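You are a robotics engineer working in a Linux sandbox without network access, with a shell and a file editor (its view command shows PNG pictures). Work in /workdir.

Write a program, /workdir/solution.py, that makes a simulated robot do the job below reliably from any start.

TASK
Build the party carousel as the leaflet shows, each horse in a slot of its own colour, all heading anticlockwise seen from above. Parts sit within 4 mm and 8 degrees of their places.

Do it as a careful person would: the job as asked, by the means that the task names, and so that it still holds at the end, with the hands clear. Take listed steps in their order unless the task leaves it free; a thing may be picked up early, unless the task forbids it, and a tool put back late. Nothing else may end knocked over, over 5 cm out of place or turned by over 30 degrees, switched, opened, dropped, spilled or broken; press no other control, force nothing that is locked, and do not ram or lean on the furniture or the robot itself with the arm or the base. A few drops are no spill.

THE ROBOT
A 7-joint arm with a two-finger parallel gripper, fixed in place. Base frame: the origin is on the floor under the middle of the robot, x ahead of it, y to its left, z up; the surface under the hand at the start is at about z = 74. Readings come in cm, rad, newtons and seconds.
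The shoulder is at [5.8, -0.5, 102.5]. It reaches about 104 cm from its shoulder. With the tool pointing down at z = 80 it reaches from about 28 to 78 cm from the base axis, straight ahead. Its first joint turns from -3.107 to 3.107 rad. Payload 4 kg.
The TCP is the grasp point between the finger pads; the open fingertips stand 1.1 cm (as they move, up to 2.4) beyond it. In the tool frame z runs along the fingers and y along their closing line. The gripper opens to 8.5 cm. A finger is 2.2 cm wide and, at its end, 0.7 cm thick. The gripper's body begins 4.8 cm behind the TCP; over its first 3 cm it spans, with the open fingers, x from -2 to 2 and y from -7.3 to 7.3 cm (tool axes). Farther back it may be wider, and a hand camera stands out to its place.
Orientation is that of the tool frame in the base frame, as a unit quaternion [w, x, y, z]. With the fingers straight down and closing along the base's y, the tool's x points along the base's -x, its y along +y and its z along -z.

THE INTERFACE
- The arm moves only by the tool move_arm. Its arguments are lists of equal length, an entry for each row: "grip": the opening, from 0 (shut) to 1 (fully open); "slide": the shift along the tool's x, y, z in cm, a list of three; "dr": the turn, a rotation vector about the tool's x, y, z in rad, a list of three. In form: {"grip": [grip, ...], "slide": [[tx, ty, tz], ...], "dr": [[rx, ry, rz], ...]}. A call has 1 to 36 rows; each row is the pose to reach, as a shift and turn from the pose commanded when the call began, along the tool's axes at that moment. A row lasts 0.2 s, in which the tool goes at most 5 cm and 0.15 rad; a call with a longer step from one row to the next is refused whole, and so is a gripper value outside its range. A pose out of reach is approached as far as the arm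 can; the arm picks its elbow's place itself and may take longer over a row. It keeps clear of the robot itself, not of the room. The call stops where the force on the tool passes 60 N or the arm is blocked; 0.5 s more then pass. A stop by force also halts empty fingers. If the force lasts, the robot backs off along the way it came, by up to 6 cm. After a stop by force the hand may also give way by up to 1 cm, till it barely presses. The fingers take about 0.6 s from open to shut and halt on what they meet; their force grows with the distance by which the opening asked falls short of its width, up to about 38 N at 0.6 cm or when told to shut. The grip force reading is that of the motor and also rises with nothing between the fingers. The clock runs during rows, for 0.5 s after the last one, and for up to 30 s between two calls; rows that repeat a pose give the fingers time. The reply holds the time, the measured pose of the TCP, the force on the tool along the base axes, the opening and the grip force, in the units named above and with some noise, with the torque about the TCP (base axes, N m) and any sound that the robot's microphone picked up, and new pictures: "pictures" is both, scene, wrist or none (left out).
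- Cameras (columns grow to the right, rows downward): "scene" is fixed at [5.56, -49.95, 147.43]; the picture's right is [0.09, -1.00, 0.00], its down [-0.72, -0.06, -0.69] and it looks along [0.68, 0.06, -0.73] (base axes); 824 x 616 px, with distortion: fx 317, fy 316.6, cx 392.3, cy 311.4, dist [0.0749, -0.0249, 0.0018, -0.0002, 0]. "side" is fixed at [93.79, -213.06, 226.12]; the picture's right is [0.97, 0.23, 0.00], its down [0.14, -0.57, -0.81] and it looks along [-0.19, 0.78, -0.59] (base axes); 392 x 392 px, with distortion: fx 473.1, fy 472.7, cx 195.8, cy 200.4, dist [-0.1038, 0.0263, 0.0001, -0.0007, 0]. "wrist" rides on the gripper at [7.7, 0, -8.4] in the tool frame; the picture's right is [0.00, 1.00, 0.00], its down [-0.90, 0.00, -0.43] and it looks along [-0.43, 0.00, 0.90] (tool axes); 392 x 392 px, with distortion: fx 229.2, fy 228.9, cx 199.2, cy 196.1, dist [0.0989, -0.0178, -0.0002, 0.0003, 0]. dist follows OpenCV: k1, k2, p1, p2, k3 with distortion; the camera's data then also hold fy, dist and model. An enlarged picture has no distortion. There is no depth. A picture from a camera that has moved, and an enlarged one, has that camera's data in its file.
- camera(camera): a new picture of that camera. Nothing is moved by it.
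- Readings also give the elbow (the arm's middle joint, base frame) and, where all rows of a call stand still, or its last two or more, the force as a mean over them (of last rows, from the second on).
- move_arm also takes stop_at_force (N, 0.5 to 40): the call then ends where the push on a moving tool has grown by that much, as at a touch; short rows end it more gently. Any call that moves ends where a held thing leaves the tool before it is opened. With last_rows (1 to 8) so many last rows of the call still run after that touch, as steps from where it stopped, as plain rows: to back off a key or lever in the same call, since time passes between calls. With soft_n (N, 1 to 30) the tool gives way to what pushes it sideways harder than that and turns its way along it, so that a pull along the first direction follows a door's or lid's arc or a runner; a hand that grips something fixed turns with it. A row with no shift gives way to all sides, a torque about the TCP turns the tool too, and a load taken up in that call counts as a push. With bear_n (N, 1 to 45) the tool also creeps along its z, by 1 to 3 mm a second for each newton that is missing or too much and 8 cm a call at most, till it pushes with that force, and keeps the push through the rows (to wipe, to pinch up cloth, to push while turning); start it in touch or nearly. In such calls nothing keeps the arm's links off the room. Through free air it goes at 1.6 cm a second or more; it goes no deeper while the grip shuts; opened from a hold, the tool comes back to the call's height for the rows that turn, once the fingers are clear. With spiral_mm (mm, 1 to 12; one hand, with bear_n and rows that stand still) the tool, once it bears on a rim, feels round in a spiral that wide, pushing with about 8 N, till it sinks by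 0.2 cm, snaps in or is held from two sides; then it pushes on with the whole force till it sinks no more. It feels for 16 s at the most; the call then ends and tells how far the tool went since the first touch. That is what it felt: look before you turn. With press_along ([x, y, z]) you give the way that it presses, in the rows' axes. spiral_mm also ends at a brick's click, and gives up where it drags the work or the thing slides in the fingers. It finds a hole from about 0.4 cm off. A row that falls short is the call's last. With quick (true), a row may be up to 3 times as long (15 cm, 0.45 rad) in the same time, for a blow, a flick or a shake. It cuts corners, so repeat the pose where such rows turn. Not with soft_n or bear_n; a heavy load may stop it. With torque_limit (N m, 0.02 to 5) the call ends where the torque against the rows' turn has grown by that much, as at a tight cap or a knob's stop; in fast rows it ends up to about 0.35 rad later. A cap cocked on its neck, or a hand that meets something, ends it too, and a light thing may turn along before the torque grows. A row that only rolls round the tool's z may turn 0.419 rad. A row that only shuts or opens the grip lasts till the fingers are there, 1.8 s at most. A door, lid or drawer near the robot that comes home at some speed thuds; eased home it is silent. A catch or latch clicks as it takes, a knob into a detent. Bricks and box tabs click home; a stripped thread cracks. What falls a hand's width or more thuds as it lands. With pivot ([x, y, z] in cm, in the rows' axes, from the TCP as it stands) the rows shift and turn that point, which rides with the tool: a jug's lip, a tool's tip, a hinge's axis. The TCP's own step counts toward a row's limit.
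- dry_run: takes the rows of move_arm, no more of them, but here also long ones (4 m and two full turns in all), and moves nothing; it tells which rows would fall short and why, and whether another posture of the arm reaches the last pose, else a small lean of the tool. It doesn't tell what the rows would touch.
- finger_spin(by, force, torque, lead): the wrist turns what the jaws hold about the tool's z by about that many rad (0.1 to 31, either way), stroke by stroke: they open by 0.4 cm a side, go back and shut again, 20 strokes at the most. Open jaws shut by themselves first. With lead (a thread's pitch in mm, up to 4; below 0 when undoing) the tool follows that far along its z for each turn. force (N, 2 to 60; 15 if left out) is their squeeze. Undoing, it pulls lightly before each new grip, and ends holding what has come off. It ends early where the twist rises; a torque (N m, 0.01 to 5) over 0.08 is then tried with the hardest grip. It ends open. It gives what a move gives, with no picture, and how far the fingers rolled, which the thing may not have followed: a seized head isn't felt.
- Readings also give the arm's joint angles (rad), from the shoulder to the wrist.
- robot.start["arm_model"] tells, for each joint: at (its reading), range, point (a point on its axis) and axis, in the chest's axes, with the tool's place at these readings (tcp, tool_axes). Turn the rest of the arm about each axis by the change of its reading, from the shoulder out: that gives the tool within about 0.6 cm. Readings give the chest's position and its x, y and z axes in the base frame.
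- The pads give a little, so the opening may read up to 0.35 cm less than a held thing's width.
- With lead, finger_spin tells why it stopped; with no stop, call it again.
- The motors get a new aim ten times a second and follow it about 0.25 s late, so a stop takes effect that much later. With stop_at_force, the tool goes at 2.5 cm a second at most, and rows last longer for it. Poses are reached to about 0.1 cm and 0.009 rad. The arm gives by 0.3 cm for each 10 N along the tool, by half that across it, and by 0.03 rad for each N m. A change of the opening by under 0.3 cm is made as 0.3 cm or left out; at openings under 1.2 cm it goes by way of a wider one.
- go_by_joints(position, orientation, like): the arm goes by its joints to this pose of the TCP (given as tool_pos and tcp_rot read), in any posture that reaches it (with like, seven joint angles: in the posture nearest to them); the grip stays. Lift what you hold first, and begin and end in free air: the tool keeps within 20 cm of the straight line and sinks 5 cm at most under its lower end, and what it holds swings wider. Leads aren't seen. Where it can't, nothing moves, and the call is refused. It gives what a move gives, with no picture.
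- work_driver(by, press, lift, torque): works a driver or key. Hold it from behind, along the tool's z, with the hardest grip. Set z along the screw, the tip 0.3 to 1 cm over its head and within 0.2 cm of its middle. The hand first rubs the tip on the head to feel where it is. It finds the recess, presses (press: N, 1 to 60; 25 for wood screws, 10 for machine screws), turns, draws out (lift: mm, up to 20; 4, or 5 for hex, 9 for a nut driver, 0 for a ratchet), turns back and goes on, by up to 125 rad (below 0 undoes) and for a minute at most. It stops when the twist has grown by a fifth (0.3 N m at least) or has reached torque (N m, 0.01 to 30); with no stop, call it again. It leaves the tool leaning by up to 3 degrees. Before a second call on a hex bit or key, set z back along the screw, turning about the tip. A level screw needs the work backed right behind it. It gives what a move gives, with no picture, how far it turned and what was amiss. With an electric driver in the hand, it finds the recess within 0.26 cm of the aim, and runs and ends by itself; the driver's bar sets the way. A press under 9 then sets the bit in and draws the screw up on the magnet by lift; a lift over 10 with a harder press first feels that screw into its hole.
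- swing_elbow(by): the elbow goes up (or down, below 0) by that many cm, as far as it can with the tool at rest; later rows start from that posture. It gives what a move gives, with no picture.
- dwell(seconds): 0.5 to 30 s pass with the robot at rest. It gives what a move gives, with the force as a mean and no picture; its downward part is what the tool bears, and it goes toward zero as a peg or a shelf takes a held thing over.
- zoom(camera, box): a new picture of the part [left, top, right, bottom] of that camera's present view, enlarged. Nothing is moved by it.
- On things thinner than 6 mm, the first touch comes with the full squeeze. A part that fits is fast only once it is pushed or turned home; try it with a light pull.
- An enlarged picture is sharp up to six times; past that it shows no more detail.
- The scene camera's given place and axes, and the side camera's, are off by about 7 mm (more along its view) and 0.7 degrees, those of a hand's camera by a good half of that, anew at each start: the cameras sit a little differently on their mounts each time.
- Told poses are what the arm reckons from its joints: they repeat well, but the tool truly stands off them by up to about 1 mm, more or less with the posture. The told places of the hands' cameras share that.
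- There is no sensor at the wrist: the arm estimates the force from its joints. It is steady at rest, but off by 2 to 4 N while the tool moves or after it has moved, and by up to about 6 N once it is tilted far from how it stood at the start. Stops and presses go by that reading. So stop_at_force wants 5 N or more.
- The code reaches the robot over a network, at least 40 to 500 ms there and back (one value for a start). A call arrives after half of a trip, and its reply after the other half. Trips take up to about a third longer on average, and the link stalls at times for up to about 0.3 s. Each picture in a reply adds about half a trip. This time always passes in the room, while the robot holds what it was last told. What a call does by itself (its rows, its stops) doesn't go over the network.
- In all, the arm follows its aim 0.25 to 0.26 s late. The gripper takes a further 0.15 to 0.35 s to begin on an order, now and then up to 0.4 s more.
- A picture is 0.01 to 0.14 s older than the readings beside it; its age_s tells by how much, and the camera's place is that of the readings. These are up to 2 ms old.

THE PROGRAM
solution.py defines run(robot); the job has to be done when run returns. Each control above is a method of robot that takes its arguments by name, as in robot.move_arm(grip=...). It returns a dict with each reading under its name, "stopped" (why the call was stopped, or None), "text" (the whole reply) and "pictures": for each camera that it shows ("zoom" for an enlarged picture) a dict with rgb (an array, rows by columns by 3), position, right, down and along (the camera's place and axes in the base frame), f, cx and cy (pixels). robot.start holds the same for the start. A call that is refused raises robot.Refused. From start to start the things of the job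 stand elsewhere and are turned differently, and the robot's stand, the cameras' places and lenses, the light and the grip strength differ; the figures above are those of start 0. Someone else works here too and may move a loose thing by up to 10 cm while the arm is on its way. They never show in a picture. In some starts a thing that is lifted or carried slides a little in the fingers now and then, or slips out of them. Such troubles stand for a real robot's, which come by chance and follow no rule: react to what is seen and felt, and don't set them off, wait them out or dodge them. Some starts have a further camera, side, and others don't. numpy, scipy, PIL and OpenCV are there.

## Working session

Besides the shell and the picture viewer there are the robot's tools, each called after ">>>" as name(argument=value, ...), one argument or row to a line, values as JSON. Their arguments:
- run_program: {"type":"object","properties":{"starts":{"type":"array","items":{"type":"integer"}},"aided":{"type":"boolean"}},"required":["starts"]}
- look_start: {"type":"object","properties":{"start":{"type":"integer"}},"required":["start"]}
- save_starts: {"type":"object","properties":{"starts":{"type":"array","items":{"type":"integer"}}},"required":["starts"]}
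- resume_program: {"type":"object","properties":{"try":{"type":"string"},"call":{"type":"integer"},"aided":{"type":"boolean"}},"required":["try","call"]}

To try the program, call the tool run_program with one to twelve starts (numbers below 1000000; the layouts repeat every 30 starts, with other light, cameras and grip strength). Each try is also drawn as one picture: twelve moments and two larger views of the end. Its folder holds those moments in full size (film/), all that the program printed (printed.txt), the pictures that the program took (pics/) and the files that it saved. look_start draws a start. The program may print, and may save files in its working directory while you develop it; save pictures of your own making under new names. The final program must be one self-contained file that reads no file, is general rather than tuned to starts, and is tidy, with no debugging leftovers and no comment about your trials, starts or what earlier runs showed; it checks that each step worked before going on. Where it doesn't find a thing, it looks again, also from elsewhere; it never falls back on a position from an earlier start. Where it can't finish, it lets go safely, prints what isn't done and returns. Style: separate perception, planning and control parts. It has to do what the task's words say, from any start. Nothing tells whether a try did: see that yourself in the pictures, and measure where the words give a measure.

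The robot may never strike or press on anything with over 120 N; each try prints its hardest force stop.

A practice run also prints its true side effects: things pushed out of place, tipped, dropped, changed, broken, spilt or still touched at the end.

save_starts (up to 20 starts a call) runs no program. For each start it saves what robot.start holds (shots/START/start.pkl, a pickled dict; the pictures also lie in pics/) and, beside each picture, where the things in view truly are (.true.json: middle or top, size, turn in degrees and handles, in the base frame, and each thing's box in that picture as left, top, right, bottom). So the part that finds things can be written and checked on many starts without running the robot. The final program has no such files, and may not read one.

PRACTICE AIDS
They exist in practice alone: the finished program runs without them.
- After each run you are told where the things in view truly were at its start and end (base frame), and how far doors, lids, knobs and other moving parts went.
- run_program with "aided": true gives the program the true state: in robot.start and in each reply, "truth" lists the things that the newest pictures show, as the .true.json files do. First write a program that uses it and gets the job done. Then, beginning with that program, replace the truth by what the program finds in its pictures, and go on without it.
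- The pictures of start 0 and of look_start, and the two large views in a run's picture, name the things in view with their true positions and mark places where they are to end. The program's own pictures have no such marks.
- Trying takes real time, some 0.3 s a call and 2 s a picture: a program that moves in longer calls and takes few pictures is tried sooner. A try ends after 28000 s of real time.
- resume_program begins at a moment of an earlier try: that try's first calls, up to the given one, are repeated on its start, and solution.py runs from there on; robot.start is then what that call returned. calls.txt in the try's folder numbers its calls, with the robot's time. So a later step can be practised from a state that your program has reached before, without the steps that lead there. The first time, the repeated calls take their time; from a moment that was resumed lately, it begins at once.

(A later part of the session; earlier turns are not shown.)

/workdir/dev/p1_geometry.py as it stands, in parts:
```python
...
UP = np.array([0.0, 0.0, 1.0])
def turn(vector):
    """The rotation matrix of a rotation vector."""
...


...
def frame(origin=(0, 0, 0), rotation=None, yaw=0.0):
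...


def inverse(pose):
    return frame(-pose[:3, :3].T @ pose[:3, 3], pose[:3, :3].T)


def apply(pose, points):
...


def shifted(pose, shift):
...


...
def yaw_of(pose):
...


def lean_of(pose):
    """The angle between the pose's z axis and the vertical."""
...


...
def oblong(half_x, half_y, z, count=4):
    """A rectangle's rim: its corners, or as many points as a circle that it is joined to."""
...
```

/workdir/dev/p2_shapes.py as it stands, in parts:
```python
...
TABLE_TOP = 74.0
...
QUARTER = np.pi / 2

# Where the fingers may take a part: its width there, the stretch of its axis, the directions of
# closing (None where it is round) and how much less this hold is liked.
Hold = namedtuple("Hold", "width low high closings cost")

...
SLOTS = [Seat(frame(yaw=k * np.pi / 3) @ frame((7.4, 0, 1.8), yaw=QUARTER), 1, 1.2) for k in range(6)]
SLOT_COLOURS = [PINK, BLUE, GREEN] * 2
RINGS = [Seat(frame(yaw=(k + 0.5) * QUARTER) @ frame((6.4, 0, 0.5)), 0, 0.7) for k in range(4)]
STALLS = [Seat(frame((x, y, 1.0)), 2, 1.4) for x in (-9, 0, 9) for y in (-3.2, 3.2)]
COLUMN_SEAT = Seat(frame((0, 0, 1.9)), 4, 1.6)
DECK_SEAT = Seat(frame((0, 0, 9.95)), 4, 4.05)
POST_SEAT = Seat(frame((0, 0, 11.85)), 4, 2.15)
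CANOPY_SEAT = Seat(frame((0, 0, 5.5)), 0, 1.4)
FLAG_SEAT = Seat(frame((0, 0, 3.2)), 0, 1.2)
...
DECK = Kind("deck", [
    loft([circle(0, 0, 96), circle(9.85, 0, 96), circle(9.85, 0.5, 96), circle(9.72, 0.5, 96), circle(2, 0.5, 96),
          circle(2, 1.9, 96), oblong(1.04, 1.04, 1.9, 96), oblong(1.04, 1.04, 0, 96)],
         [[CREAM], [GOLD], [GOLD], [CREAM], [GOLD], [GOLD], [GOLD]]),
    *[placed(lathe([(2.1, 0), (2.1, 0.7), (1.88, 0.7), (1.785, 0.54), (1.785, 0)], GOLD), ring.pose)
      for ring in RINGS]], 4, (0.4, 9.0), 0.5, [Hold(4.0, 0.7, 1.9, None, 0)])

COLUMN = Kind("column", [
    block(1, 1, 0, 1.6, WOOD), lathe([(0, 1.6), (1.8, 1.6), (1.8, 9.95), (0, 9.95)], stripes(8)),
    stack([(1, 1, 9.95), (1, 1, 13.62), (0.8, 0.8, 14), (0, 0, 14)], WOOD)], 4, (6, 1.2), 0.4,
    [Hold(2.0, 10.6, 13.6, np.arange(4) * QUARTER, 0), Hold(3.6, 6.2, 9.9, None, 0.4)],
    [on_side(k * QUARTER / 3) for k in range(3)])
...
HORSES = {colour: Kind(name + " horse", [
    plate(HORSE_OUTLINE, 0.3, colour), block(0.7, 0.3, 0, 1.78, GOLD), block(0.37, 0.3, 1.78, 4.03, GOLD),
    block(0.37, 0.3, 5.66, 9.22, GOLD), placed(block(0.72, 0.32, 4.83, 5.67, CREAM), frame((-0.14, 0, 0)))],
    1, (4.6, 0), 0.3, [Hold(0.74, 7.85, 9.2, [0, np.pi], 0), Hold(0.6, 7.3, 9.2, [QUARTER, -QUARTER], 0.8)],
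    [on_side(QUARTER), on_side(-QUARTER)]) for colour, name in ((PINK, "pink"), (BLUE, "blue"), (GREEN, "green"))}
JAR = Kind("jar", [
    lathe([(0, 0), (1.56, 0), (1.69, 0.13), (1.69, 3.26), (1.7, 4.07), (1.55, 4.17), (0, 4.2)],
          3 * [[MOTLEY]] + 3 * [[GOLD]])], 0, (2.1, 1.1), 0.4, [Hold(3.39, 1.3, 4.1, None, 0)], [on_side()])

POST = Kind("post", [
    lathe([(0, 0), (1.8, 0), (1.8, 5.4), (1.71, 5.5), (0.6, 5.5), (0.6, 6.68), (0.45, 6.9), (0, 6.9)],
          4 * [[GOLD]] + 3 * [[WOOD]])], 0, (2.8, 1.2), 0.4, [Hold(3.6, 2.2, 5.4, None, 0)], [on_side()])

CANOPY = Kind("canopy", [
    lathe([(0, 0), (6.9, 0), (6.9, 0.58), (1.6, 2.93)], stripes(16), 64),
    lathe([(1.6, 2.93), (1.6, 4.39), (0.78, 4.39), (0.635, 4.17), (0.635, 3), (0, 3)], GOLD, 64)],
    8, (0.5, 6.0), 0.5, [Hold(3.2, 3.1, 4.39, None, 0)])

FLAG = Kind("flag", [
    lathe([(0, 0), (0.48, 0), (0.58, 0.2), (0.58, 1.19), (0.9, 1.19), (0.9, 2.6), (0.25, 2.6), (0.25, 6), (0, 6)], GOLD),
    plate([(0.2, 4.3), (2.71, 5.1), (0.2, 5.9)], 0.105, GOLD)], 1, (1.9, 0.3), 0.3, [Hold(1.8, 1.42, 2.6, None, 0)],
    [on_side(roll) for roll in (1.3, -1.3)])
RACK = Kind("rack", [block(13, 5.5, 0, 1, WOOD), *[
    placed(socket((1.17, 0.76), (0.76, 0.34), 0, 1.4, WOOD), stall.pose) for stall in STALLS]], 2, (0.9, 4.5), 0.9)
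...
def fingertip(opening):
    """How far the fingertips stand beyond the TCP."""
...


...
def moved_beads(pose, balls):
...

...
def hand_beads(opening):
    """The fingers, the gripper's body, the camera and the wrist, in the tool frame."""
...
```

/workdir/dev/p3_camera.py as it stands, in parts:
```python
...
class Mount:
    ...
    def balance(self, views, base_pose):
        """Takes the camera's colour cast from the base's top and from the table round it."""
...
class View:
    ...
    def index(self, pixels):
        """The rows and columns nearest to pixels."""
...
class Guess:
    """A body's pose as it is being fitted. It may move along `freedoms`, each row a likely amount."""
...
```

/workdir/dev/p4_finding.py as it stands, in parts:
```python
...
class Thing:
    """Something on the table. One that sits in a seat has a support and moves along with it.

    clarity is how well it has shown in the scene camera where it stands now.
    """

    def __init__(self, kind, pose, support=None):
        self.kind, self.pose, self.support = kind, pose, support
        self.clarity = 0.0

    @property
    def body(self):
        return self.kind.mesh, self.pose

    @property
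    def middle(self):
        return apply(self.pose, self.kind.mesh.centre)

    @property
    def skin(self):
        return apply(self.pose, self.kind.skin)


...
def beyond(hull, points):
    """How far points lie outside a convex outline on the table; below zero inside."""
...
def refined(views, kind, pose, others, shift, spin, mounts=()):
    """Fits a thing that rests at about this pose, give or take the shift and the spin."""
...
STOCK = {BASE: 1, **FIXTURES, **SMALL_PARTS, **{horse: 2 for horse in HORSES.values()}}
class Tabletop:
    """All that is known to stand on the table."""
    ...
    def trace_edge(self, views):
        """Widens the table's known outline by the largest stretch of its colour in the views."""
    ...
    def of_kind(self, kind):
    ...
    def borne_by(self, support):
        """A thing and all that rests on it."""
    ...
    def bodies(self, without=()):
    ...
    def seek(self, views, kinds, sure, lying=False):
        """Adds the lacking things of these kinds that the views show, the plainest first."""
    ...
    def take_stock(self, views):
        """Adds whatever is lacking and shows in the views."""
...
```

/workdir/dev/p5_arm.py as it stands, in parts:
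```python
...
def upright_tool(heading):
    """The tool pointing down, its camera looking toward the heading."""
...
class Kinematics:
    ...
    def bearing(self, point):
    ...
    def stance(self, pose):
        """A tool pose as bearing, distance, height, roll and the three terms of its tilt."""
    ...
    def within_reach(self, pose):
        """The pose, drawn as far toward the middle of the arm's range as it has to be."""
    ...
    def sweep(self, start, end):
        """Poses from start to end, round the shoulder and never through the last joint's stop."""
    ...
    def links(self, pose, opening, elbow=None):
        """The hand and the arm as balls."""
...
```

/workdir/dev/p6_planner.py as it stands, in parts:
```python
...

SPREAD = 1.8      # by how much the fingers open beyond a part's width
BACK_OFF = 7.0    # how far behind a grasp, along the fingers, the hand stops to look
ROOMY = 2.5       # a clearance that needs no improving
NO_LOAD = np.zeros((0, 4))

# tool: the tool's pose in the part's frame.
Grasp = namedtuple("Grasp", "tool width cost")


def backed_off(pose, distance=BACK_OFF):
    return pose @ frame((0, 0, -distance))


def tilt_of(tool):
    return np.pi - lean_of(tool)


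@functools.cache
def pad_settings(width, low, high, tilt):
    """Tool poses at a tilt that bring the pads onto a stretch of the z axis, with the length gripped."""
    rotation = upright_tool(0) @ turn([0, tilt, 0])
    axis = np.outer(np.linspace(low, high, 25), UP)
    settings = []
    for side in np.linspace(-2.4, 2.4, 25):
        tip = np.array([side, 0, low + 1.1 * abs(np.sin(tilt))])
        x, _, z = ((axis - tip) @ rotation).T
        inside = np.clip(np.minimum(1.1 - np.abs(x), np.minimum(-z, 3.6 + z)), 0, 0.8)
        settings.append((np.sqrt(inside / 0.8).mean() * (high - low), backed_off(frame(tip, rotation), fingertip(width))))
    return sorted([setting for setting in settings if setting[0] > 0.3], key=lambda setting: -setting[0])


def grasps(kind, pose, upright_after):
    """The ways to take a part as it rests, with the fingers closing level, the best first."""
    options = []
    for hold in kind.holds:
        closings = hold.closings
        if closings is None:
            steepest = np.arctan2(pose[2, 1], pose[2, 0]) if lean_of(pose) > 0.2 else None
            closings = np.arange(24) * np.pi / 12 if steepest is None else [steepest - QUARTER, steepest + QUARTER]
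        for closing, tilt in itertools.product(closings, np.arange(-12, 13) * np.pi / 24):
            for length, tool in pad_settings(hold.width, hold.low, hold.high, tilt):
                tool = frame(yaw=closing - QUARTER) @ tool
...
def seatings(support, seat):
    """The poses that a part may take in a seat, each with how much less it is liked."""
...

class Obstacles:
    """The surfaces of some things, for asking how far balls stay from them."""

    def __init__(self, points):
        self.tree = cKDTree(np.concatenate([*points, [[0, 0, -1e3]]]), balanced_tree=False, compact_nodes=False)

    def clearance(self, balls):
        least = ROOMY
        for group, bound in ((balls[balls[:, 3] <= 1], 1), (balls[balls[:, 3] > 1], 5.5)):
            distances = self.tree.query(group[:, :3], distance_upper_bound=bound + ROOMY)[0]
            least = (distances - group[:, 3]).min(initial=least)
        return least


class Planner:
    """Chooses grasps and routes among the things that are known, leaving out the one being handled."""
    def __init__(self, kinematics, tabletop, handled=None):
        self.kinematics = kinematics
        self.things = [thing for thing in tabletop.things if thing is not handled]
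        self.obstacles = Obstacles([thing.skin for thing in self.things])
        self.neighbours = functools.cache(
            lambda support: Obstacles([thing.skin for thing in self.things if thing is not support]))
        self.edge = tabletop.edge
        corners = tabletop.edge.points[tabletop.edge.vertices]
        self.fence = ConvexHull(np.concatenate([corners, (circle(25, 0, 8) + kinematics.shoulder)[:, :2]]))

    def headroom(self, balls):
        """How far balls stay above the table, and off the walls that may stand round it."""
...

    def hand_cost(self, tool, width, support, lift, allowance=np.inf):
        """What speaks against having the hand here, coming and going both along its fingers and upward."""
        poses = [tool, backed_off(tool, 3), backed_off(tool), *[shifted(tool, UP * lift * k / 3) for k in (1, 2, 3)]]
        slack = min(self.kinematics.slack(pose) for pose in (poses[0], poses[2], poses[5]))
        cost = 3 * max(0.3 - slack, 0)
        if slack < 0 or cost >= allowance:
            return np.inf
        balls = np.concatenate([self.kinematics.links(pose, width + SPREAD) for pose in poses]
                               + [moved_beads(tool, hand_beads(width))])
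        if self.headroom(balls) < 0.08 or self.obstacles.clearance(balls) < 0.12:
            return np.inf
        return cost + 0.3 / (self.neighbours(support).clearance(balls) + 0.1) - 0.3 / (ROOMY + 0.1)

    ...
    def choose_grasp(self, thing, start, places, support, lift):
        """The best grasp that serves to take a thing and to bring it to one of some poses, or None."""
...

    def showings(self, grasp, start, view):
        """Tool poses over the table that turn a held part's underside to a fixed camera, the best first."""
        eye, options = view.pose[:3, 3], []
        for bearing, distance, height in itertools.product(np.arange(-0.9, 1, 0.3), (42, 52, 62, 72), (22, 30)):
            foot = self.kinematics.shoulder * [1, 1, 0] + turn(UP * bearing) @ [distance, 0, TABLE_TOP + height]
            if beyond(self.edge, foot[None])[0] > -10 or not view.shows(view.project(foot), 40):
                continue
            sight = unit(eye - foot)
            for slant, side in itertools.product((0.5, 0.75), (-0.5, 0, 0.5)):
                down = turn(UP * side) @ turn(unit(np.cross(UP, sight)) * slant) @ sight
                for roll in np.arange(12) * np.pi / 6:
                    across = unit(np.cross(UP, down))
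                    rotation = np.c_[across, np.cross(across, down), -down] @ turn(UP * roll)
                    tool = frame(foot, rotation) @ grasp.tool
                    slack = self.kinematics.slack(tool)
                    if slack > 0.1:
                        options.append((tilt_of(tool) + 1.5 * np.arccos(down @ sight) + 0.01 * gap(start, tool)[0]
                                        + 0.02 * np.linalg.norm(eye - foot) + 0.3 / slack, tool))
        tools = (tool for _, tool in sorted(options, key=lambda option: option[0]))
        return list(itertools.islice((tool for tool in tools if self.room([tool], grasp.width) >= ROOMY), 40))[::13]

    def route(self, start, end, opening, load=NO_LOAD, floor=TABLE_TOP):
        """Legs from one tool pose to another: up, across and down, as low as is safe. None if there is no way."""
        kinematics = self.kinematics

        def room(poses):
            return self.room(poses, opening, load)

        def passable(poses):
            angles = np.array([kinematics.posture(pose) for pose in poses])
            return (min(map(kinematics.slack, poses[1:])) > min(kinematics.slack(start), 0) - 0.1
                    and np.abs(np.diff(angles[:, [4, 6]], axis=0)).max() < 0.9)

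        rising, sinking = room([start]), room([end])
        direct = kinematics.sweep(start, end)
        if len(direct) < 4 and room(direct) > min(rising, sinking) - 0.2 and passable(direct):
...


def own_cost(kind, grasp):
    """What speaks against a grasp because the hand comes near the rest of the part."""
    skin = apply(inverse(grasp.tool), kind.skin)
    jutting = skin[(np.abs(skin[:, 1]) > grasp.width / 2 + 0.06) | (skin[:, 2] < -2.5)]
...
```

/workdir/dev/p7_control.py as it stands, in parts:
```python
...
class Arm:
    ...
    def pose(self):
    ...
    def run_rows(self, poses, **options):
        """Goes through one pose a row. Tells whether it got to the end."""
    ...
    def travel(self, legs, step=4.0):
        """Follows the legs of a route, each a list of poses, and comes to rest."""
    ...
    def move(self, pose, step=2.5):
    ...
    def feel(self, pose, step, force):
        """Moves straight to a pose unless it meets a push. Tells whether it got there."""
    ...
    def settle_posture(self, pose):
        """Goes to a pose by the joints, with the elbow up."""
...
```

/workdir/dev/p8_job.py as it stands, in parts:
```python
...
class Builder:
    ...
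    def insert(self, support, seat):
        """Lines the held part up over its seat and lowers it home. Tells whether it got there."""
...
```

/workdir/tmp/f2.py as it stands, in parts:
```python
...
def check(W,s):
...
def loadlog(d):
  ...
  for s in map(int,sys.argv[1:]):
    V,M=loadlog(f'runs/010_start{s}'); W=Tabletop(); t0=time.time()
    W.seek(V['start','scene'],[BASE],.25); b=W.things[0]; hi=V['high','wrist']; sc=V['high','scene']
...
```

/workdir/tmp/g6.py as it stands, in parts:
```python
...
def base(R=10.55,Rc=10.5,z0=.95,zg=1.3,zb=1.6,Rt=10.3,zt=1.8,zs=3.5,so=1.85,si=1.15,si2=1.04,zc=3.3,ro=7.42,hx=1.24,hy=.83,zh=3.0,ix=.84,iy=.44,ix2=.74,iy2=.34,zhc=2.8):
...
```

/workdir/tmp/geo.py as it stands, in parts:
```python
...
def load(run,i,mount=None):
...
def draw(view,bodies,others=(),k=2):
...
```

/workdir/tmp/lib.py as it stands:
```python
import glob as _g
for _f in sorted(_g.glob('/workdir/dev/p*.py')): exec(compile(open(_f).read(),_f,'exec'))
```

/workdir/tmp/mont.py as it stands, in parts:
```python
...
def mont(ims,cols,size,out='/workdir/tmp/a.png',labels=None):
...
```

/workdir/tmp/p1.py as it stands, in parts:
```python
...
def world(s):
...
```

```bash
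cd /workdir; python3 - <<'E'
p='dev/p1_geometry.py'; s=open(p).read()
s=s.replace("    return frame(-pose[:3, :3].T @ pose[:3, 3], pose[:3, :3].T)\n","    return np.linalg.inv(pose)\n")
open(p,'w').write(s)
E
cat > solution.py <<'E'
import sys; sys.path.insert(0,'/workdir/tmp')
from lib import *
np.set_printoptions(precision=2,suppress=True,linewidth=200)
def run(robot):
    a=Arm(robot); K=a.kinematics; rng=np.random.default_rng(1)
    a.settle_posture(frame((45,-10,108),upright_tool(1.)))
    for w,rows in ((0,3),(.25,3),(.5,3),(.5,5)):
        E=[]
        for k in range(7):
            T=frame((42+rng.uniform(-7,7),-20+rng.uniform(-7,7),96),upright_tool(rng.uniform(.5,4)))
            a.travel([K.sweep(a.aim,shifted(T,UP*3))]); a.move(T,1.5); b=K.bearing(T[:3,3]); R=turn(UP*b)
            aim=T; e=[]
            for it in range(4):
                if w: a.run_rows([shifted(aim,R@[0,w,w])]*(1+(rows>3))+[shifted(aim,R@[0,w,w]*.4)]*(rows>3)+[aim]*2)
                elif it: a.run_rows([aim]*2)
                d=T[:3,3]-a.pose[:3,3]; e.append(np.abs(R.T@d)[:2]); aim=shifted(aim,d*(1 if w else .6))
            p=a.pose; a.feel(shifted(a.aim,-UP*.6),.2,8); e.append(np.abs(R.T@(a.pose-T)[:3,3])[:2])
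            E.append(e)
        print(w,rows,'rms',np.sqrt((np.array(E)**2).mean(0)).tolist().__repr__()[:0],np.sqrt((np.array(E)**2).mean(0)).round(3).tolist(),'max',np.max(E,0).round(2).tolist())
E
```

```text
(no output)
```

>>> run_program(
  starts=[0],
  aided=true,
)

```text
start 0: the program ran to its end; ended at 314 s after 190 calls; force stops 0; side effects: none; picture: runs/012_start0/film.png
truly, at the start (base frame, cm): carousel base middle [44.0, -25.0, 75.8], turned -90.0 degrees; pink horse middle [39.5, 3.4, 79.6], turned -96.0 degrees; blue horse middle [34.2, 13.0, 79.6], turned -96.0 degrees; green horse middle [32.2, -4.9, 79.6], turned -96.0 degrees; pink horse middle [38.5, -5.6, 79.6], turned -96.0 degrees; blue horse middle [40.5, 12.3, 79.6], turned -96.0 degrees; green horse middle [33.2, 4.1, 79.6], turned -96.0 degrees; striped column middle [66.8, -40.6, 81.0], turned -111.0 degrees; carousel deck middle [41.5, -51.7, 74.9], turned -12.0 degrees; favour jar middle [66.6, 9.7, 76.1], turned -79.0 degrees; favour jar middle [50.2, 8.2, 76.1], turned -167.0 degrees; favour jar middle [64.6, -18.3, 76.1], turned -119.0 degrees; favour jar middle [58.1, 10.2, 76.1], turned 172.0 degrees; upper post middle [67.0, -61.5, 77.4], turned -114.0 degrees; striped canopy middle [56.7, -4.8, 76.2], turned 92.0 degrees; carousel flag middle [62.1, -26.5, 77.0], turned 104.0 degrees
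truly, at the end (base frame, cm): carousel base middle [44.0, -25.0, 75.8], turned -90.0 degrees; pink horse middle [39.5, 3.4, 79.6], turned -96.0 degrees; blue horse middle [34.2, 13.0, 79.6], turned -96.0 degrees; green horse middle [32.2, -4.9, 79.6], turned -96.0 degrees; pink horse middle [38.5, -5.6, 79.6], turned -96.0 degrees; blue horse middle [40.5, 12.3, 79.6], turned -96.0 degrees; green horse middle [33.2, 4.1, 79.6], turned -96.0 degrees; striped column middle [66.8, -40.6, 81.0], turned -111.0 degrees; carousel deck middle [41.5, -51.7, 74.9], turned -12.0 degrees; favour jar middle [66.6, 9.7, 76.1], turned -79.0 degrees; favour jar middle [50.2, 8.2, 76.1], turned -167.0 degrees; favour jar middle [64.6, -18.3, 76.1], turned -119.0 degrees; favour jar middle [58.1, 10.2, 76.1], turned 172.0 degrees; upper post middle [67.0, -61.5, 77.4], turned -114.0 degrees; striped canopy middle [56.7, -4.8, 76.2], turned 92.0 degrees; carousel flag middle [62.1, -26.5, 77.0], turned 104.0 degrees
0 3 rms  [[0.039, 0.059], [0.04, 0.026], [0.032, 0.023], [0.032, 0.023], [0.042, 0.018]] max [[0.07, 0.09], [0.07, 0.05], [0.06, 0.03], [0.06, 0.03], [0.08, 0.03]]
0.25 3 rms  [[0.075, 0.034], [0.038, 0.048], [0.039, 0.038], [0.03, 0.019], [0.034, 0.034]] max [[0.13, 0.06], [0.08, 0.1], [0.09, 0.08], [0.06, 0.04], [0.06, 0.07]]
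0.5 3 rms  [[0.068, 0.054], [0.036, 0.054], [0.02, 0.033], [0.023, 0.042], [0.04, 0.025]] max [[0.09, 0.11], [0.06, 0.11], [0.04, 0.06], [0.04, 0.08], [0.07, 0.05]]
0.5 5 rms  [[0.085, 0.07], [0.055, 0.036], [0.04, 0.039], [0.037, 0.041], [0.048, 0.031]] max [[0.12, 0.11], [0.1, 0.07], [0.09, 0.06], [0.05, 0.06], [0.1, 0.06]]
```

```bash
cd /workdir; cat > tmp/w1.py <<'E'
from f2 import *
for s in map(int,sys.argv[1:]):
    V,M=loadlog(f'runs/010_start{s}'); W=Tabletop()
    W.seek(V['start','scene'],[BASE],.25); b=W.things[0]; hi=V['high','wrist']; sc=V['high','scene']
    g=refined(hi[:1],BASE,b.pose,[],2,.1); M['wrist'].balance(hi,g.pose); M['scene'].balance(sc,g.pose)
    g=refined(hi,BASE,g.pose,[],.8,.05,[M['wrist']]); g=refined(hi+V['low','wrist'],BASE,g.pose,[],.3,.05,[M['wrist']]); b.pose=g.pose
    W.trace_edge(hi+sc); W.seek(hi,[DECK,RACK,CANOPY,HOLDER],.45)
    gs=[Guess(t.kind.mesh,t.pose,[]) for t in W.things]; fit(sc,gs,[],(3,2,1,.5,.3),[M['scene']])
    W.take_stock(hi+sc); check(W,s)
    pickle.dump(([(t.kind.name,t.pose,W.things.index(t.support) if t.support else None) for t in W.things],W.edge.points),open(f'tmp/world{s}.pkl','wb'))
    if s==17: mont([draw(v,W.bodies(),k=2) for v in V['low','wrist']+hi[:1]],2,784)
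E
cd tmp; (python3 w1.py 16 & python3 w1.py 17; wait); cat > p2.py <<'E'
from p1 import *
KN={k.name:k for k in STOCK}
def world2(s):
    a,C,W=world(s); T,E=pickle.load(open(f'tmp/world{s}.pkl','rb')); W.things=[Thing(KN[n],p) for n,p,_ in T]
    for t,(_,_,i) in zip(W.things,T): t.support=None if i is None else W.things[i]
    W.edge=ConvexHull(E); return a,C,W
if __name__=='__main__':
  for s in (16,17):
    a,C,W=world2(s); K=a.kinematics; base=W.things[0]; cur=K.within_reach(frame([*base.pose[:2,3],110],upright_tool(K.bearing(base.pose[:3,3])+1))); sup={'base':base}; fl=W.of_kind(FLAG)[0]
    print(s,'flag',fl.pose[:3,3]-base.pose[:3,3],fl.pose[:3,2],fl.pose[:3,0])
    for kind,sn,seat in [(COLUMN,'base',COLUMN_SEAT)]+[(HORSES[c],'base',sl) for sl,c in zip(SLOTS,SLOT_COLOURS)]+[(DECK,'column',DECK_SEAT)]+[(JAR,'deck',r) for r in RINGS]+[(POST,'column',POST_SEAT),(CANOPY,'post',CANOPY_SEAT),(FLAG,'canopy',FLAG_SEAT)]:
        S=sup[sn]; built=W.borne_by(base)
        th=sorted([t for t in W.of_kind(kind) if t not in built],key=lambda t:np.linalg.norm(t.middle-K.shoulder))[0]
        P=Planner(K,W,th); g=P.choose_grasp(th,cur,seatings(S,seat),S,seat.depth+2.5)
        PF=Planner(K,W,fl); G=[(round(tilt_of(fl.pose@x.tool),2),round(tilt_of(x.tool),2)) for x in grasps(FLAG,fl.pose,True) if PF.hand_cost(fl.pose@x.tool,x.width,None,4)+own_cost(FLAG,x)<99]
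        print('  ',kind.name,g and (g.width,round(tilt_of(th.pose@g.tool),2),round(tilt_of(g.tool),2)),'flag now:',np.array(G).tolist()[:8] if kind in (COLUMN,DECK,FLAG) else '')
        th.pose=S.pose@seat.pose; th.support=S; sup[kind.name]=th
E
python3 p2.py
```

```text
bas:0.07 hor:0.13 hor:0.16 hor:0.08 hor:0.11 hor:0.15 hor:0.14 col:0.13 dec:0.23 jar:0.16 jar:0.15 jar:0.20 jar:0.27 pos:0.11 can:0.17 fla:0.08
bas:0.02 hor:0.16 hor:0.16 hor:0.14 hor:0.11 hor:0.11 hor:0.08 col:0.03 dec:0.23 jar:0.19 jar:0.28 jar:0.20 jar:0.22 pos:0.09 can:0.10 fla:0.11
16 flag [16.287 -1.242  0.864] [-0.212  0.977  0.018] [-0.94  -0.199 -0.277]
   column (2.0, np.float64(0.52), np.float64(0.52)) flag now: [[0.02, 1.57], [0.02, 1.57], [0.11, 1.44], [0.11, 1.44], [0.24, 1.31], [0.24, 1.31]]
   pink horse (0.74, np.float64(0.0), np.float64(0.0)) flag now: 
   blue horse (0.74, np.float64(0.0), np.float64(0.0)) flag now: 
   green horse (0.74, np.float64(0.0), np.float64(0.0)) flag now: 
   pink horse (0.74, np.float64(0.0), np.float64(0.0)) flag now: 
   blue horse (0.74, np.float64(0.0), np.float64(0.0)) flag now: 
   green horse (0.74, np.float64(0.0), np.float64(0.0)) flag now: 
   deck (4.0, np.float64(0.0), np.float64(0.0)) flag now: [[0.02, 1.57], [0.02, 1.57], [0.11, 1.44], [0.11, 1.44], [0.24, 1.31], [0.24, 1.31]]
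   jar (3.39, np.float64(0.0), np.float64(0.0)) flag now: 
   jar (3.39, np.float64(0.0), np.float64(0.0)) flag now: 
   jar (3.39, np.float64(0.0), np.float64(0.0)) flag now: 
   jar (3.39, np.float64(0.0), np.float64(0.0)) flag now: 
   post (3.6, np.float64(0.52), np.float64(0.52)) flag now: 
   canopy (3.2, np.float64(0.0), np.float64(0.0)) flag now: 
   flag None flag now: []
17 flag [ 2.731 16.384  0.847] [ 0.392 -0.919  0.029] [ 0.886  0.37  -0.279]
   column None flag now: []
   pink horse (0.74, np.float64(0.0), np.float64(0.0)) flag now: 
   blue horse (0.74, np.float64(0.0), np.float64(0.0)) flag now: 
   green horse (0.74, np.float64(0.0), np.float64(0.0)) flag now: 
   pink horse (0.74, np.float64(0.0), np.float64(0.0)) flag now: 
   blue horse (0.74, np.float64(0.13), np.float64(0.13)) flag now: 
   green horse (0.74, np.float64(0.0), np.float64(0.0)) flag now: 
   deck (4.0, np.float64(0.0), np.float64(0.0)) flag now: []
   jar (3.39, np.float64(0.0), np.float64(0.0)) flag now: 
   jar (3.39, np.float64(0.0), np.float64(0.0)) flag now: 
   jar (3.39, np.float64(0.0), np.float64(0.0)) flag now: 
   jar (3.39, np.float64(0.0), np.float64(0.0)) flag now: 
   post (3.6, np.float64(0.0), np.float64(0.0)) flag now: 
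   canopy (3.2, np.float64(0.0), np.float64(0.0)) flag now: 
   flag None flag now: []
```

View /workdir/tmp/a.png

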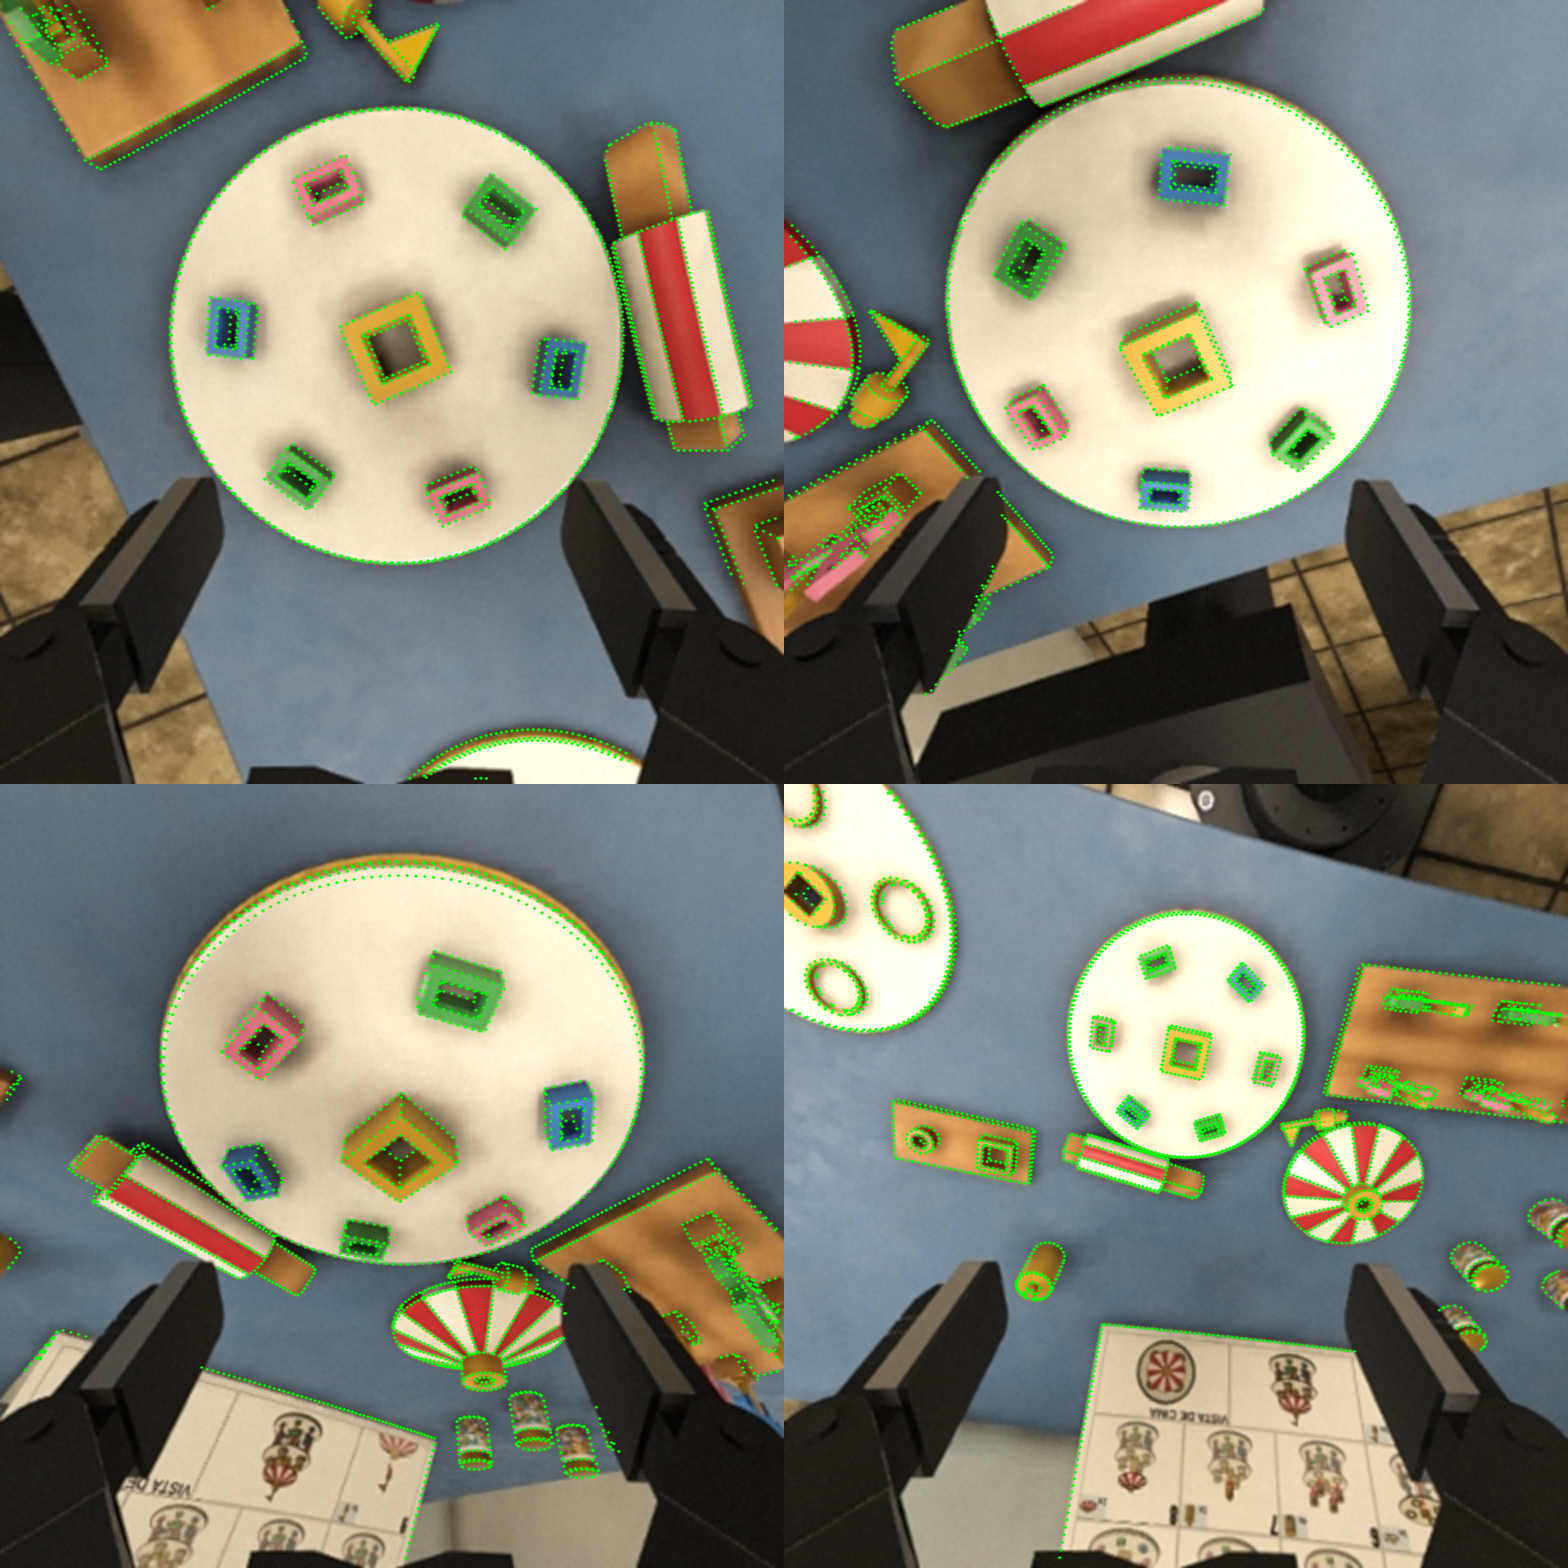

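```bash
cd /workdir; python3 - <<'E'
p='dev/p2_shapes.py'; s=open(p).read()
s=s.replace('''# Where the fingers may take a part: its width there, the stretch of its axis, the directions of
# closing (None where it is round) and how much less this hold is liked.
Hold = namedtuple("Hold", "width low high closings cost")''','''# Where the fingers may take a part: its width there, the stretch of its axis, how much less this
# hold is liked and, where it has flats, their breadth and the directions of closing.
Hold = namedtuple("Hold", "width low high cost breadth closings", defaults=(0.0, 0.0, None))''')
s=s.replace("Hold(4.0, 0.7, 1.9, None, 0)","Hold(4.0, 0.7, 1.9)")
s=s.replace("[Hold(2.0, 10.6, 13.6, np.arange(4) * QUARTER, 0), Hold(3.6, 6.2, 9.9, None, 0.4)]","[Hold(2.0, 10.6, 13.6, 0, 2.0, (0, QUARTER, np.pi, -QUARTER)), Hold(3.6, 6.2, 9.9, 0.4), Hold(3.6, 1.9, 6.2, 1.0)]")
s=s.replace("[Hold(0.74, 7.85, 9.2, [0, np.pi], 0), Hold(0.6, 7.3, 9.2, [QUARTER, -QUARTER], 0.8)]","[Hold(0.74, 7.85, 9.2, 0, 0.6, (0, np.pi)), Hold(0.6, 7.3, 9.2, 0.8, 0.7, (QUARTER, -QUARTER))]")
s=s.replace("Hold(3.39, 1.3, 4.1, None, 0)","Hold(3.39, 1.3, 4.1)").replace("Hold(3.6, 2.2, 5.4, None, 0)","Hold(3.6, 2.2, 5.4)").replace("Hold(3.2, 3.1, 4.39, None, 0)","Hold(3.2, 3.1, 4.39)").replace("Hold(1.8, 1.42, 2.6, None, 0)","Hold(1.8, 1.42, 2.6)")
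open(p,'w').write(s)

p='dev/p6_planner.py'; s=open(p).read()
a=s.index("SPREAD = 1.8"); b=s.index("class Obstacles:")
s=s[:a]+'''BACK_OFF = 7.0    # how far behind a grasp, along the fingers, the hand stops to look
HOVER = 2.5       # how far above the mouth of its seat a part stops to be looked at
ROOMY = 2.5       # a clearance that needs no improving
SPREADS = {1.8: 0.0, 1.1: 0.6, 0.6: 1.5}    # by how much the fingers open beyond a part, and the cost of it
NO_LOAD = np.zeros((0, 4))

# tool: the tool's pose in the part's frame. opening: that of the fingers as they come and go.
Grasp = namedtuple("Grasp", "tool hold opening cost")

# Where a part is to go: its possible poses, each with how much less it is liked; the thing that it
# goes on, if any; and how high above it starts down.
Goal = namedtuple("Goal", "places support lift")


def backed_off(pose, distance=BACK_OFF):
    return pose @ frame((0, 0, -distance))


def tilt_of(tool):
    return np.pi - lean_of(tool)


@functools.cache
def pad_settings(hold, lowest, tilt):
    """Tool poses at a tilt with the pads on a hold and their lowest corner at a height, the firmest first."""
    rotation = upright_tool(0) @ turn([0, tilt, 0])
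    face = np.array([(x, 0, z) for x in np.linspace(-0.5, 0.5, 5) * hold.breadth
                     for z in np.linspace(hold.low, hold.high, 25)])
    settings = []
    for side in np.linspace(-2.4, 2.4, 49):
        tip = np.array([side, 0, lowest + 1.1 * abs(np.sin(tilt))])
        x, _, z = ((face - tip) @ rotation).T
        inside = np.clip(np.minimum(1.1 - np.abs(x), np.minimum(-z, 3.6 + z)), 0, 0.8)
        firmness = np.sqrt(inside / 0.8).mean() * (hold.high - hold.low) * (1 - 0.01 * abs(side))
        if firmness > (0.15 if hold.breadth else 0.3):
            settings.append((firmness, backed_off(frame(tip, rotation), fingertip(hold.width))))
    return sorted(settings, key=lambda setting: -setting[0])


def grasps(kind, pose, upright_after):
    """The ways to take a part as it rests, the best first."""
    lying = lean_of(pose) > 0.5
    options = []
    for hold in kind.holds:
        closings, heights, tilts = hold.closings, [hold.low], np.arange(-8, 9) * np.pi / 24
        if lying:
            level = np.arctan2(pose[2, 1], pose[2, 0]) + QUARTER
            closings = closings or [level + half + lean for half in (0, np.pi) for lean in (0, -0.2, 0.2, -0.4, 0.4)]
            heights = np.arange(hold.low - (0 if upright_after else 1.0), hold.high - 0.7, 0.5)
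            tilts = np.arange(-13, 14) * np.pi / (24 if upright_after else 18)
        for closing, tilt in itertools.product(closings or np.arange(24) * np.pi / 12, tilts):
            about = frame(yaw=closing - QUARTER)
            attitude = pose @ about @ frame(rotation=upright_tool(0) @ turn([0, tilt, 0]))
            if abs(attitude[2, 1]) > 0.72 or tilt_of(attitude) > 1.1:
                continue
            cost = (hold.cost + tilt_of(attitude) + (abs(tilt) if upright_after else tilt_of(attitude))
                    + 2 * abs(attitude[2, 1]))
            tips = oblong(1.1, hold.width / 2 + 1, fingertip(hold.width))
            for lowest in heights:
                for firmness, tool in pad_settings(hold, lowest, tilt):
                    if apply(pose @ about @ tool, tips)[:, 2].min() > TABLE_TOP + 0.12:
                        options += [Grasp(about @ tool, hold, hold.width + spread, cost + extra + 0.5 / firmness)
                                    for spread, extra in SPREADS.items()]
                        break
    return sorted(options, key=lambda grasp: grasp.cost)


def own_cost(kind, grasp):
    """What speaks against a grasp because the hand comes near the rest of the part."""
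    skin = apply(inverse(grasp.tool), kind.skin)
    jutting = skin[(np.abs(skin[:, 1]) > grasp.hold.width / 2 + 0.06) | (skin[:, 2] < -2.5)]
    balls = np.concatenate([moved_beads(frame((0, 0, -back)), hand_beads(grasp.opening)) for back in (0, 1.5, 3)]
                           + [hand_beads(grasp.hold.width)])
    clearance = Obstacles([jutting]).clearance(balls)
    return np.inf if clearance < 0.1 else 0.1 / (clearance + 0.2) * (kind is FLAG)


def seat_goal(kind, support, seat):
    """The goal of a part in a seat. Canopy and flag are best turned as the leaflet draws them."""
    place = support.pose @ seat.pose
    turns = seat.turns or 24
    places = [(place @ frame(yaw=k * 2 * np.pi / turns), 0.0) for k in range(turns)]
    if kind.turns and not seat.turns:
        turns = max(kind.turns, 2)
        drawn = [frame(place[:3, 3], yaw=yaw_of(support.root.pose) + k * 2 * np.pi / turns) for k in range(turns)]
        places = [(pose, 0.0) for pose in drawn] + [(pose, 3.0) for pose, _ in places]
    return Goal(places, support, seat.depth + HOVER)


'''+s[b:]
a=s.index("    def hand_cost("); b=s.index("    def showings(")
s=s[:a]+'''    def hand_cost(self, tool, grasp, support, lift, allowance):
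        """What speaks against having the hand here, coming and going both along its fingers and upward."""
        poses = [tool, backed_off(tool, 3), backed_off(tool), *[shifted(tool, UP * lift * k / 3) for k in (1, 2, 3)]]
        if self.kinematics.slack(tool) < 0 or self.obstacles.clearance(moved_beads(tool, hand_beads(grasp.opening))) < 0.12:
            return np.inf
        slack = min(self.kinematics.slack(pose) for pose in (poses[0], poses[2], poses[5]))
        cost = 3 * max(0.3 - slack, 0)
        if slack < 0 or cost >= allowance:
            return np.inf
        balls = np.concatenate([self.kinematics.links(pose, grasp.opening) for pose in poses]
                               + [moved_beads(tool, hand_beads(grasp.hold.width))])
        if self.headroom(balls) < 0.08 or self.obstacles.clearance(balls) < 0.12:
            return np.inf
        return cost + 0.3 / (self.neighbours(support).clearance(balls) + 0.1) - 0.3 / (ROOMY + 0.1)

    def roll_cost(self, start, end):
        return 0.04 * abs(self.kinematics.stance(start)[3] - self.kinematics.stance(end)[3])

    def choose_place(self, grasp, start, goal, allowance=np.inf):
        """The best of a goal's poses for a held part, with its cost; or None."""
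        best = None
        for cost, k in sorted((dislike + self.roll_cost(start, place @ grasp.tool), k)
                              for k, (place, dislike) in enumerate(goal.places)):
            if cost >= allowance:
                break
            place = goal.places[k][0]
            cost += self.hand_cost(place @ grasp.tool, grasp, goal.support, goal.lift, allowance - cost)
            if cost < allowance:
                best, allowance = (place, cost), cost - 0.05
        return best

    def choose_grasp(self, thing, start, goal, shunned=()):
        """The best grasp that serves to take a thing and to bring it to its goal, or None.

        Grasps like the shunned tool poses are taken only for want of others.
        """
        best, allowance = None, 9.0
        for grasp in grasps(thing.kind, thing.pose, lean_of(goal.places[0][0]) < 0.5):
            if grasp.cost >= allowance:
                break
            tool = thing.pose @ grasp.tool
            cost = grasp.cost + self.roll_cost(start, tool) + sum(gap(tool, other)[1] < 0.6 for other in shunned)
            cost += self.hand_cost(tool, grasp, thing.support, 4, allowance - cost)
            cost += own_cost(thing.kind, grasp) if cost < allowance else 0
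            place = self.choose_place(grasp, tool, goal, allowance - cost) if cost < allowance else None
            if place:
                best, allowance = grasp, cost + place[1] - 0.03
        return best

    def parking(self, thing):
        """Poses on free stretches of the table, in easy reach, in which a thing rests as it does now."""
        spots = self.tabletop.spots(3, 9)
        distances = np.linalg.norm((spots - self.kinematics.shoulder)[:, :2], axis=1)
        room = cKDTree(np.concatenate([other.skin[:, :2] for other in self.things])).query(spots[:, :2])[0]
        costs = (0.2 * np.abs(distances - 50) - np.minimum(room, thing.kind.mesh.radius + 12)
                 + 0.05 * np.linalg.norm(spots - thing.middle, axis=1))
        attitude = shifted(thing.pose, -np.r_[thing.middle[:2], thing.skin[:, 2].min()])
        places = []
        for _ in range(2):
            best = costs.argmin()
            if room[best] > thing.kind.mesh.radius + 1.5:
                places += [frame(spots[best], yaw=k * np.pi / 4) @ attitude for k in range(8)]
            costs[np.linalg.norm(spots - spots[best], axis=1) < 12] = np.inf
        return places

    def detours(self, thing, start, goal):
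        """Goals from which a part that can't go straight to its own could be taken there."""
        if thing.kind in HORSES.values():
            for rack in self.tabletop.of_kind(RACK):
                free = [stall for stall in STALLS
                        if all(gap(other.pose, rack.pose @ stall.pose)[0] > 1 for other in self.things)]
                if free and thing.support is not rack:
                    places = [place for stall in free for place in seat_goal(thing.kind, rack, stall).places]
                    yield Goal(places, rack, free[0].depth + HOVER)
        places = self.parking(thing)
        handy = [place for place in places[:8] if self.choose_grasp(Thing(thing.kind, place), start, goal)]
        for chosen in filter(None, (handy, places)):
            yield Goal([(place, 0.0) for place in chosen], None, HOVER)

'''+s[b:]
a=s.index("\n\ndef own_cost",s.index("def route(")); s=s[:a]
s=s.replace("        self.kinematics = kinematics\n","        self.kinematics, self.tabletop = kinematics, tabletop\n").replace("        self.edge = tabletop.edge\n","").replace("beyond(self.edge, foot","beyond(self.tabletop.edge, foot").replace("self.room([tool], grasp.width)","self.room([tool], grasp.opening)")
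open(p,'w').write(s)
p='dev/p4_finding.py'; s=open(p).read()
s=s.replace('''    @property
    def body(self):''','''    @property
    def root(self):
        return self.support.root if self.support else self

    @property
    def body(self):''')
open(p,'w').write(s)
E
cat > tmp/p2.py <<'E'
from p1 import *
KN={k.name:k for k in STOCK}
def world2(s):
    a,C,W=world(s); T,E=pickle.load(open(f'tmp/world{s}.pkl','rb')); W.things=[Thing(KN[n],p) for n,p,_ in T]
    for t,(_,_,i) in zip(W.things,T): t.support=None if i is None else W.things[i]
    W.edge=ConvexHull(E); return a,C,W
def d(th,g): return g and 'w%.1f o%.1f pick%.2f lean%.2f place%.2f z%.1f cost%.1f'%(g.hold.width,g.opening,tilt_of(th.pose@g.tool),(th.pose@g.tool)[2,1],tilt_of(g.tool),g.tool[2,3],g.cost)
if __name__=='__main__':
  for s in map(int,sys.argv[1:]):
    a,C,W=world2(s); K=a.kinematics; base=W.things[0]; cur=K.within_reach(frame([*base.pose[:2,3],110],upright_tool(K.bearing(base.pose[:3,3])+1))); sup={'base':base}; fl=W.of_kind(FLAG)[0]
    for kind,sn,seat in [(COLUMN,'base',COLUMN_SEAT)]+[(HORSES[c],'base',sl) for sl,c in zip(SLOTS,SLOT_COLOURS)]+[(DECK,'column',DECK_SEAT)]+[(JAR,'deck',r) for r in RINGS]+[(POST,'column',POST_SEAT),(CANOPY,'post',CANOPY_SEAT),(FLAG,'canopy',FLAG_SEAT)]:
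        S=sup[sn]; built=W.borne_by(base); t0=time.time(); goal=seat_goal(kind,S,seat)
        th=sorted([t for t in W.of_kind(kind) if t not in built],key=lambda t:np.linalg.norm(t.middle-K.shoulder))[0]
        P=Planner(K,W,th); g=P.choose_grasp(th,cur,goal)
        if kind in (COLUMN,FLAG,CANOPY): print(s,kind.name,d(th,g),'%.1fs'%(time.time()-t0))
        if not g:
            for G in P.detours(th,cur,goal):
                g=P.choose_grasp(th,cur,G); print('   detour',len(G.places),d(th,g),'%.1fs'%(time.time()-t0))
                if g:
                    th.pose=P.choose_place(g,cur,G)[0]; g=P.choose_grasp(th,cur,goal); print('   then',th.pose[:3,3],d(th,g)); break
        th.pose=S.pose@seat.pose; th.support=S; sup[kind.name]=th
E
cd tmp; (python3 p2.py 16 & python3 p2.py 17; wait)
```

```text
16 column w2.0 o3.8 pick0.52 lean0.00 place0.52 z13.3 cost1.4 0.3s
16 canopy w3.2 o5.0 pick0.00 lean0.00 place0.00 z5.5 cost0.5 0.1s
16 flag None 0.2s
   detour 8 w1.8 o3.6 pick0.54 lean0.00 place2.09 z1.1 cost1.8 1.3s
   then [64.106 -9.997 74.875] w1.8 o3.6 pick0.02 lean0.00 place1.57 z2.5 cost2.2
17 column w3.6 o5.4 pick0.56 lean0.39 place1.18 z9.6 cost3.5 2.2s
17 canopy w3.2 o5.0 pick0.00 lean0.00 place0.00 z5.5 cost0.5 0.1s
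17 flag w1.8 o3.6 pick0.22 lean-0.20 place1.44 z2.8 cost2.9 0.2s
```

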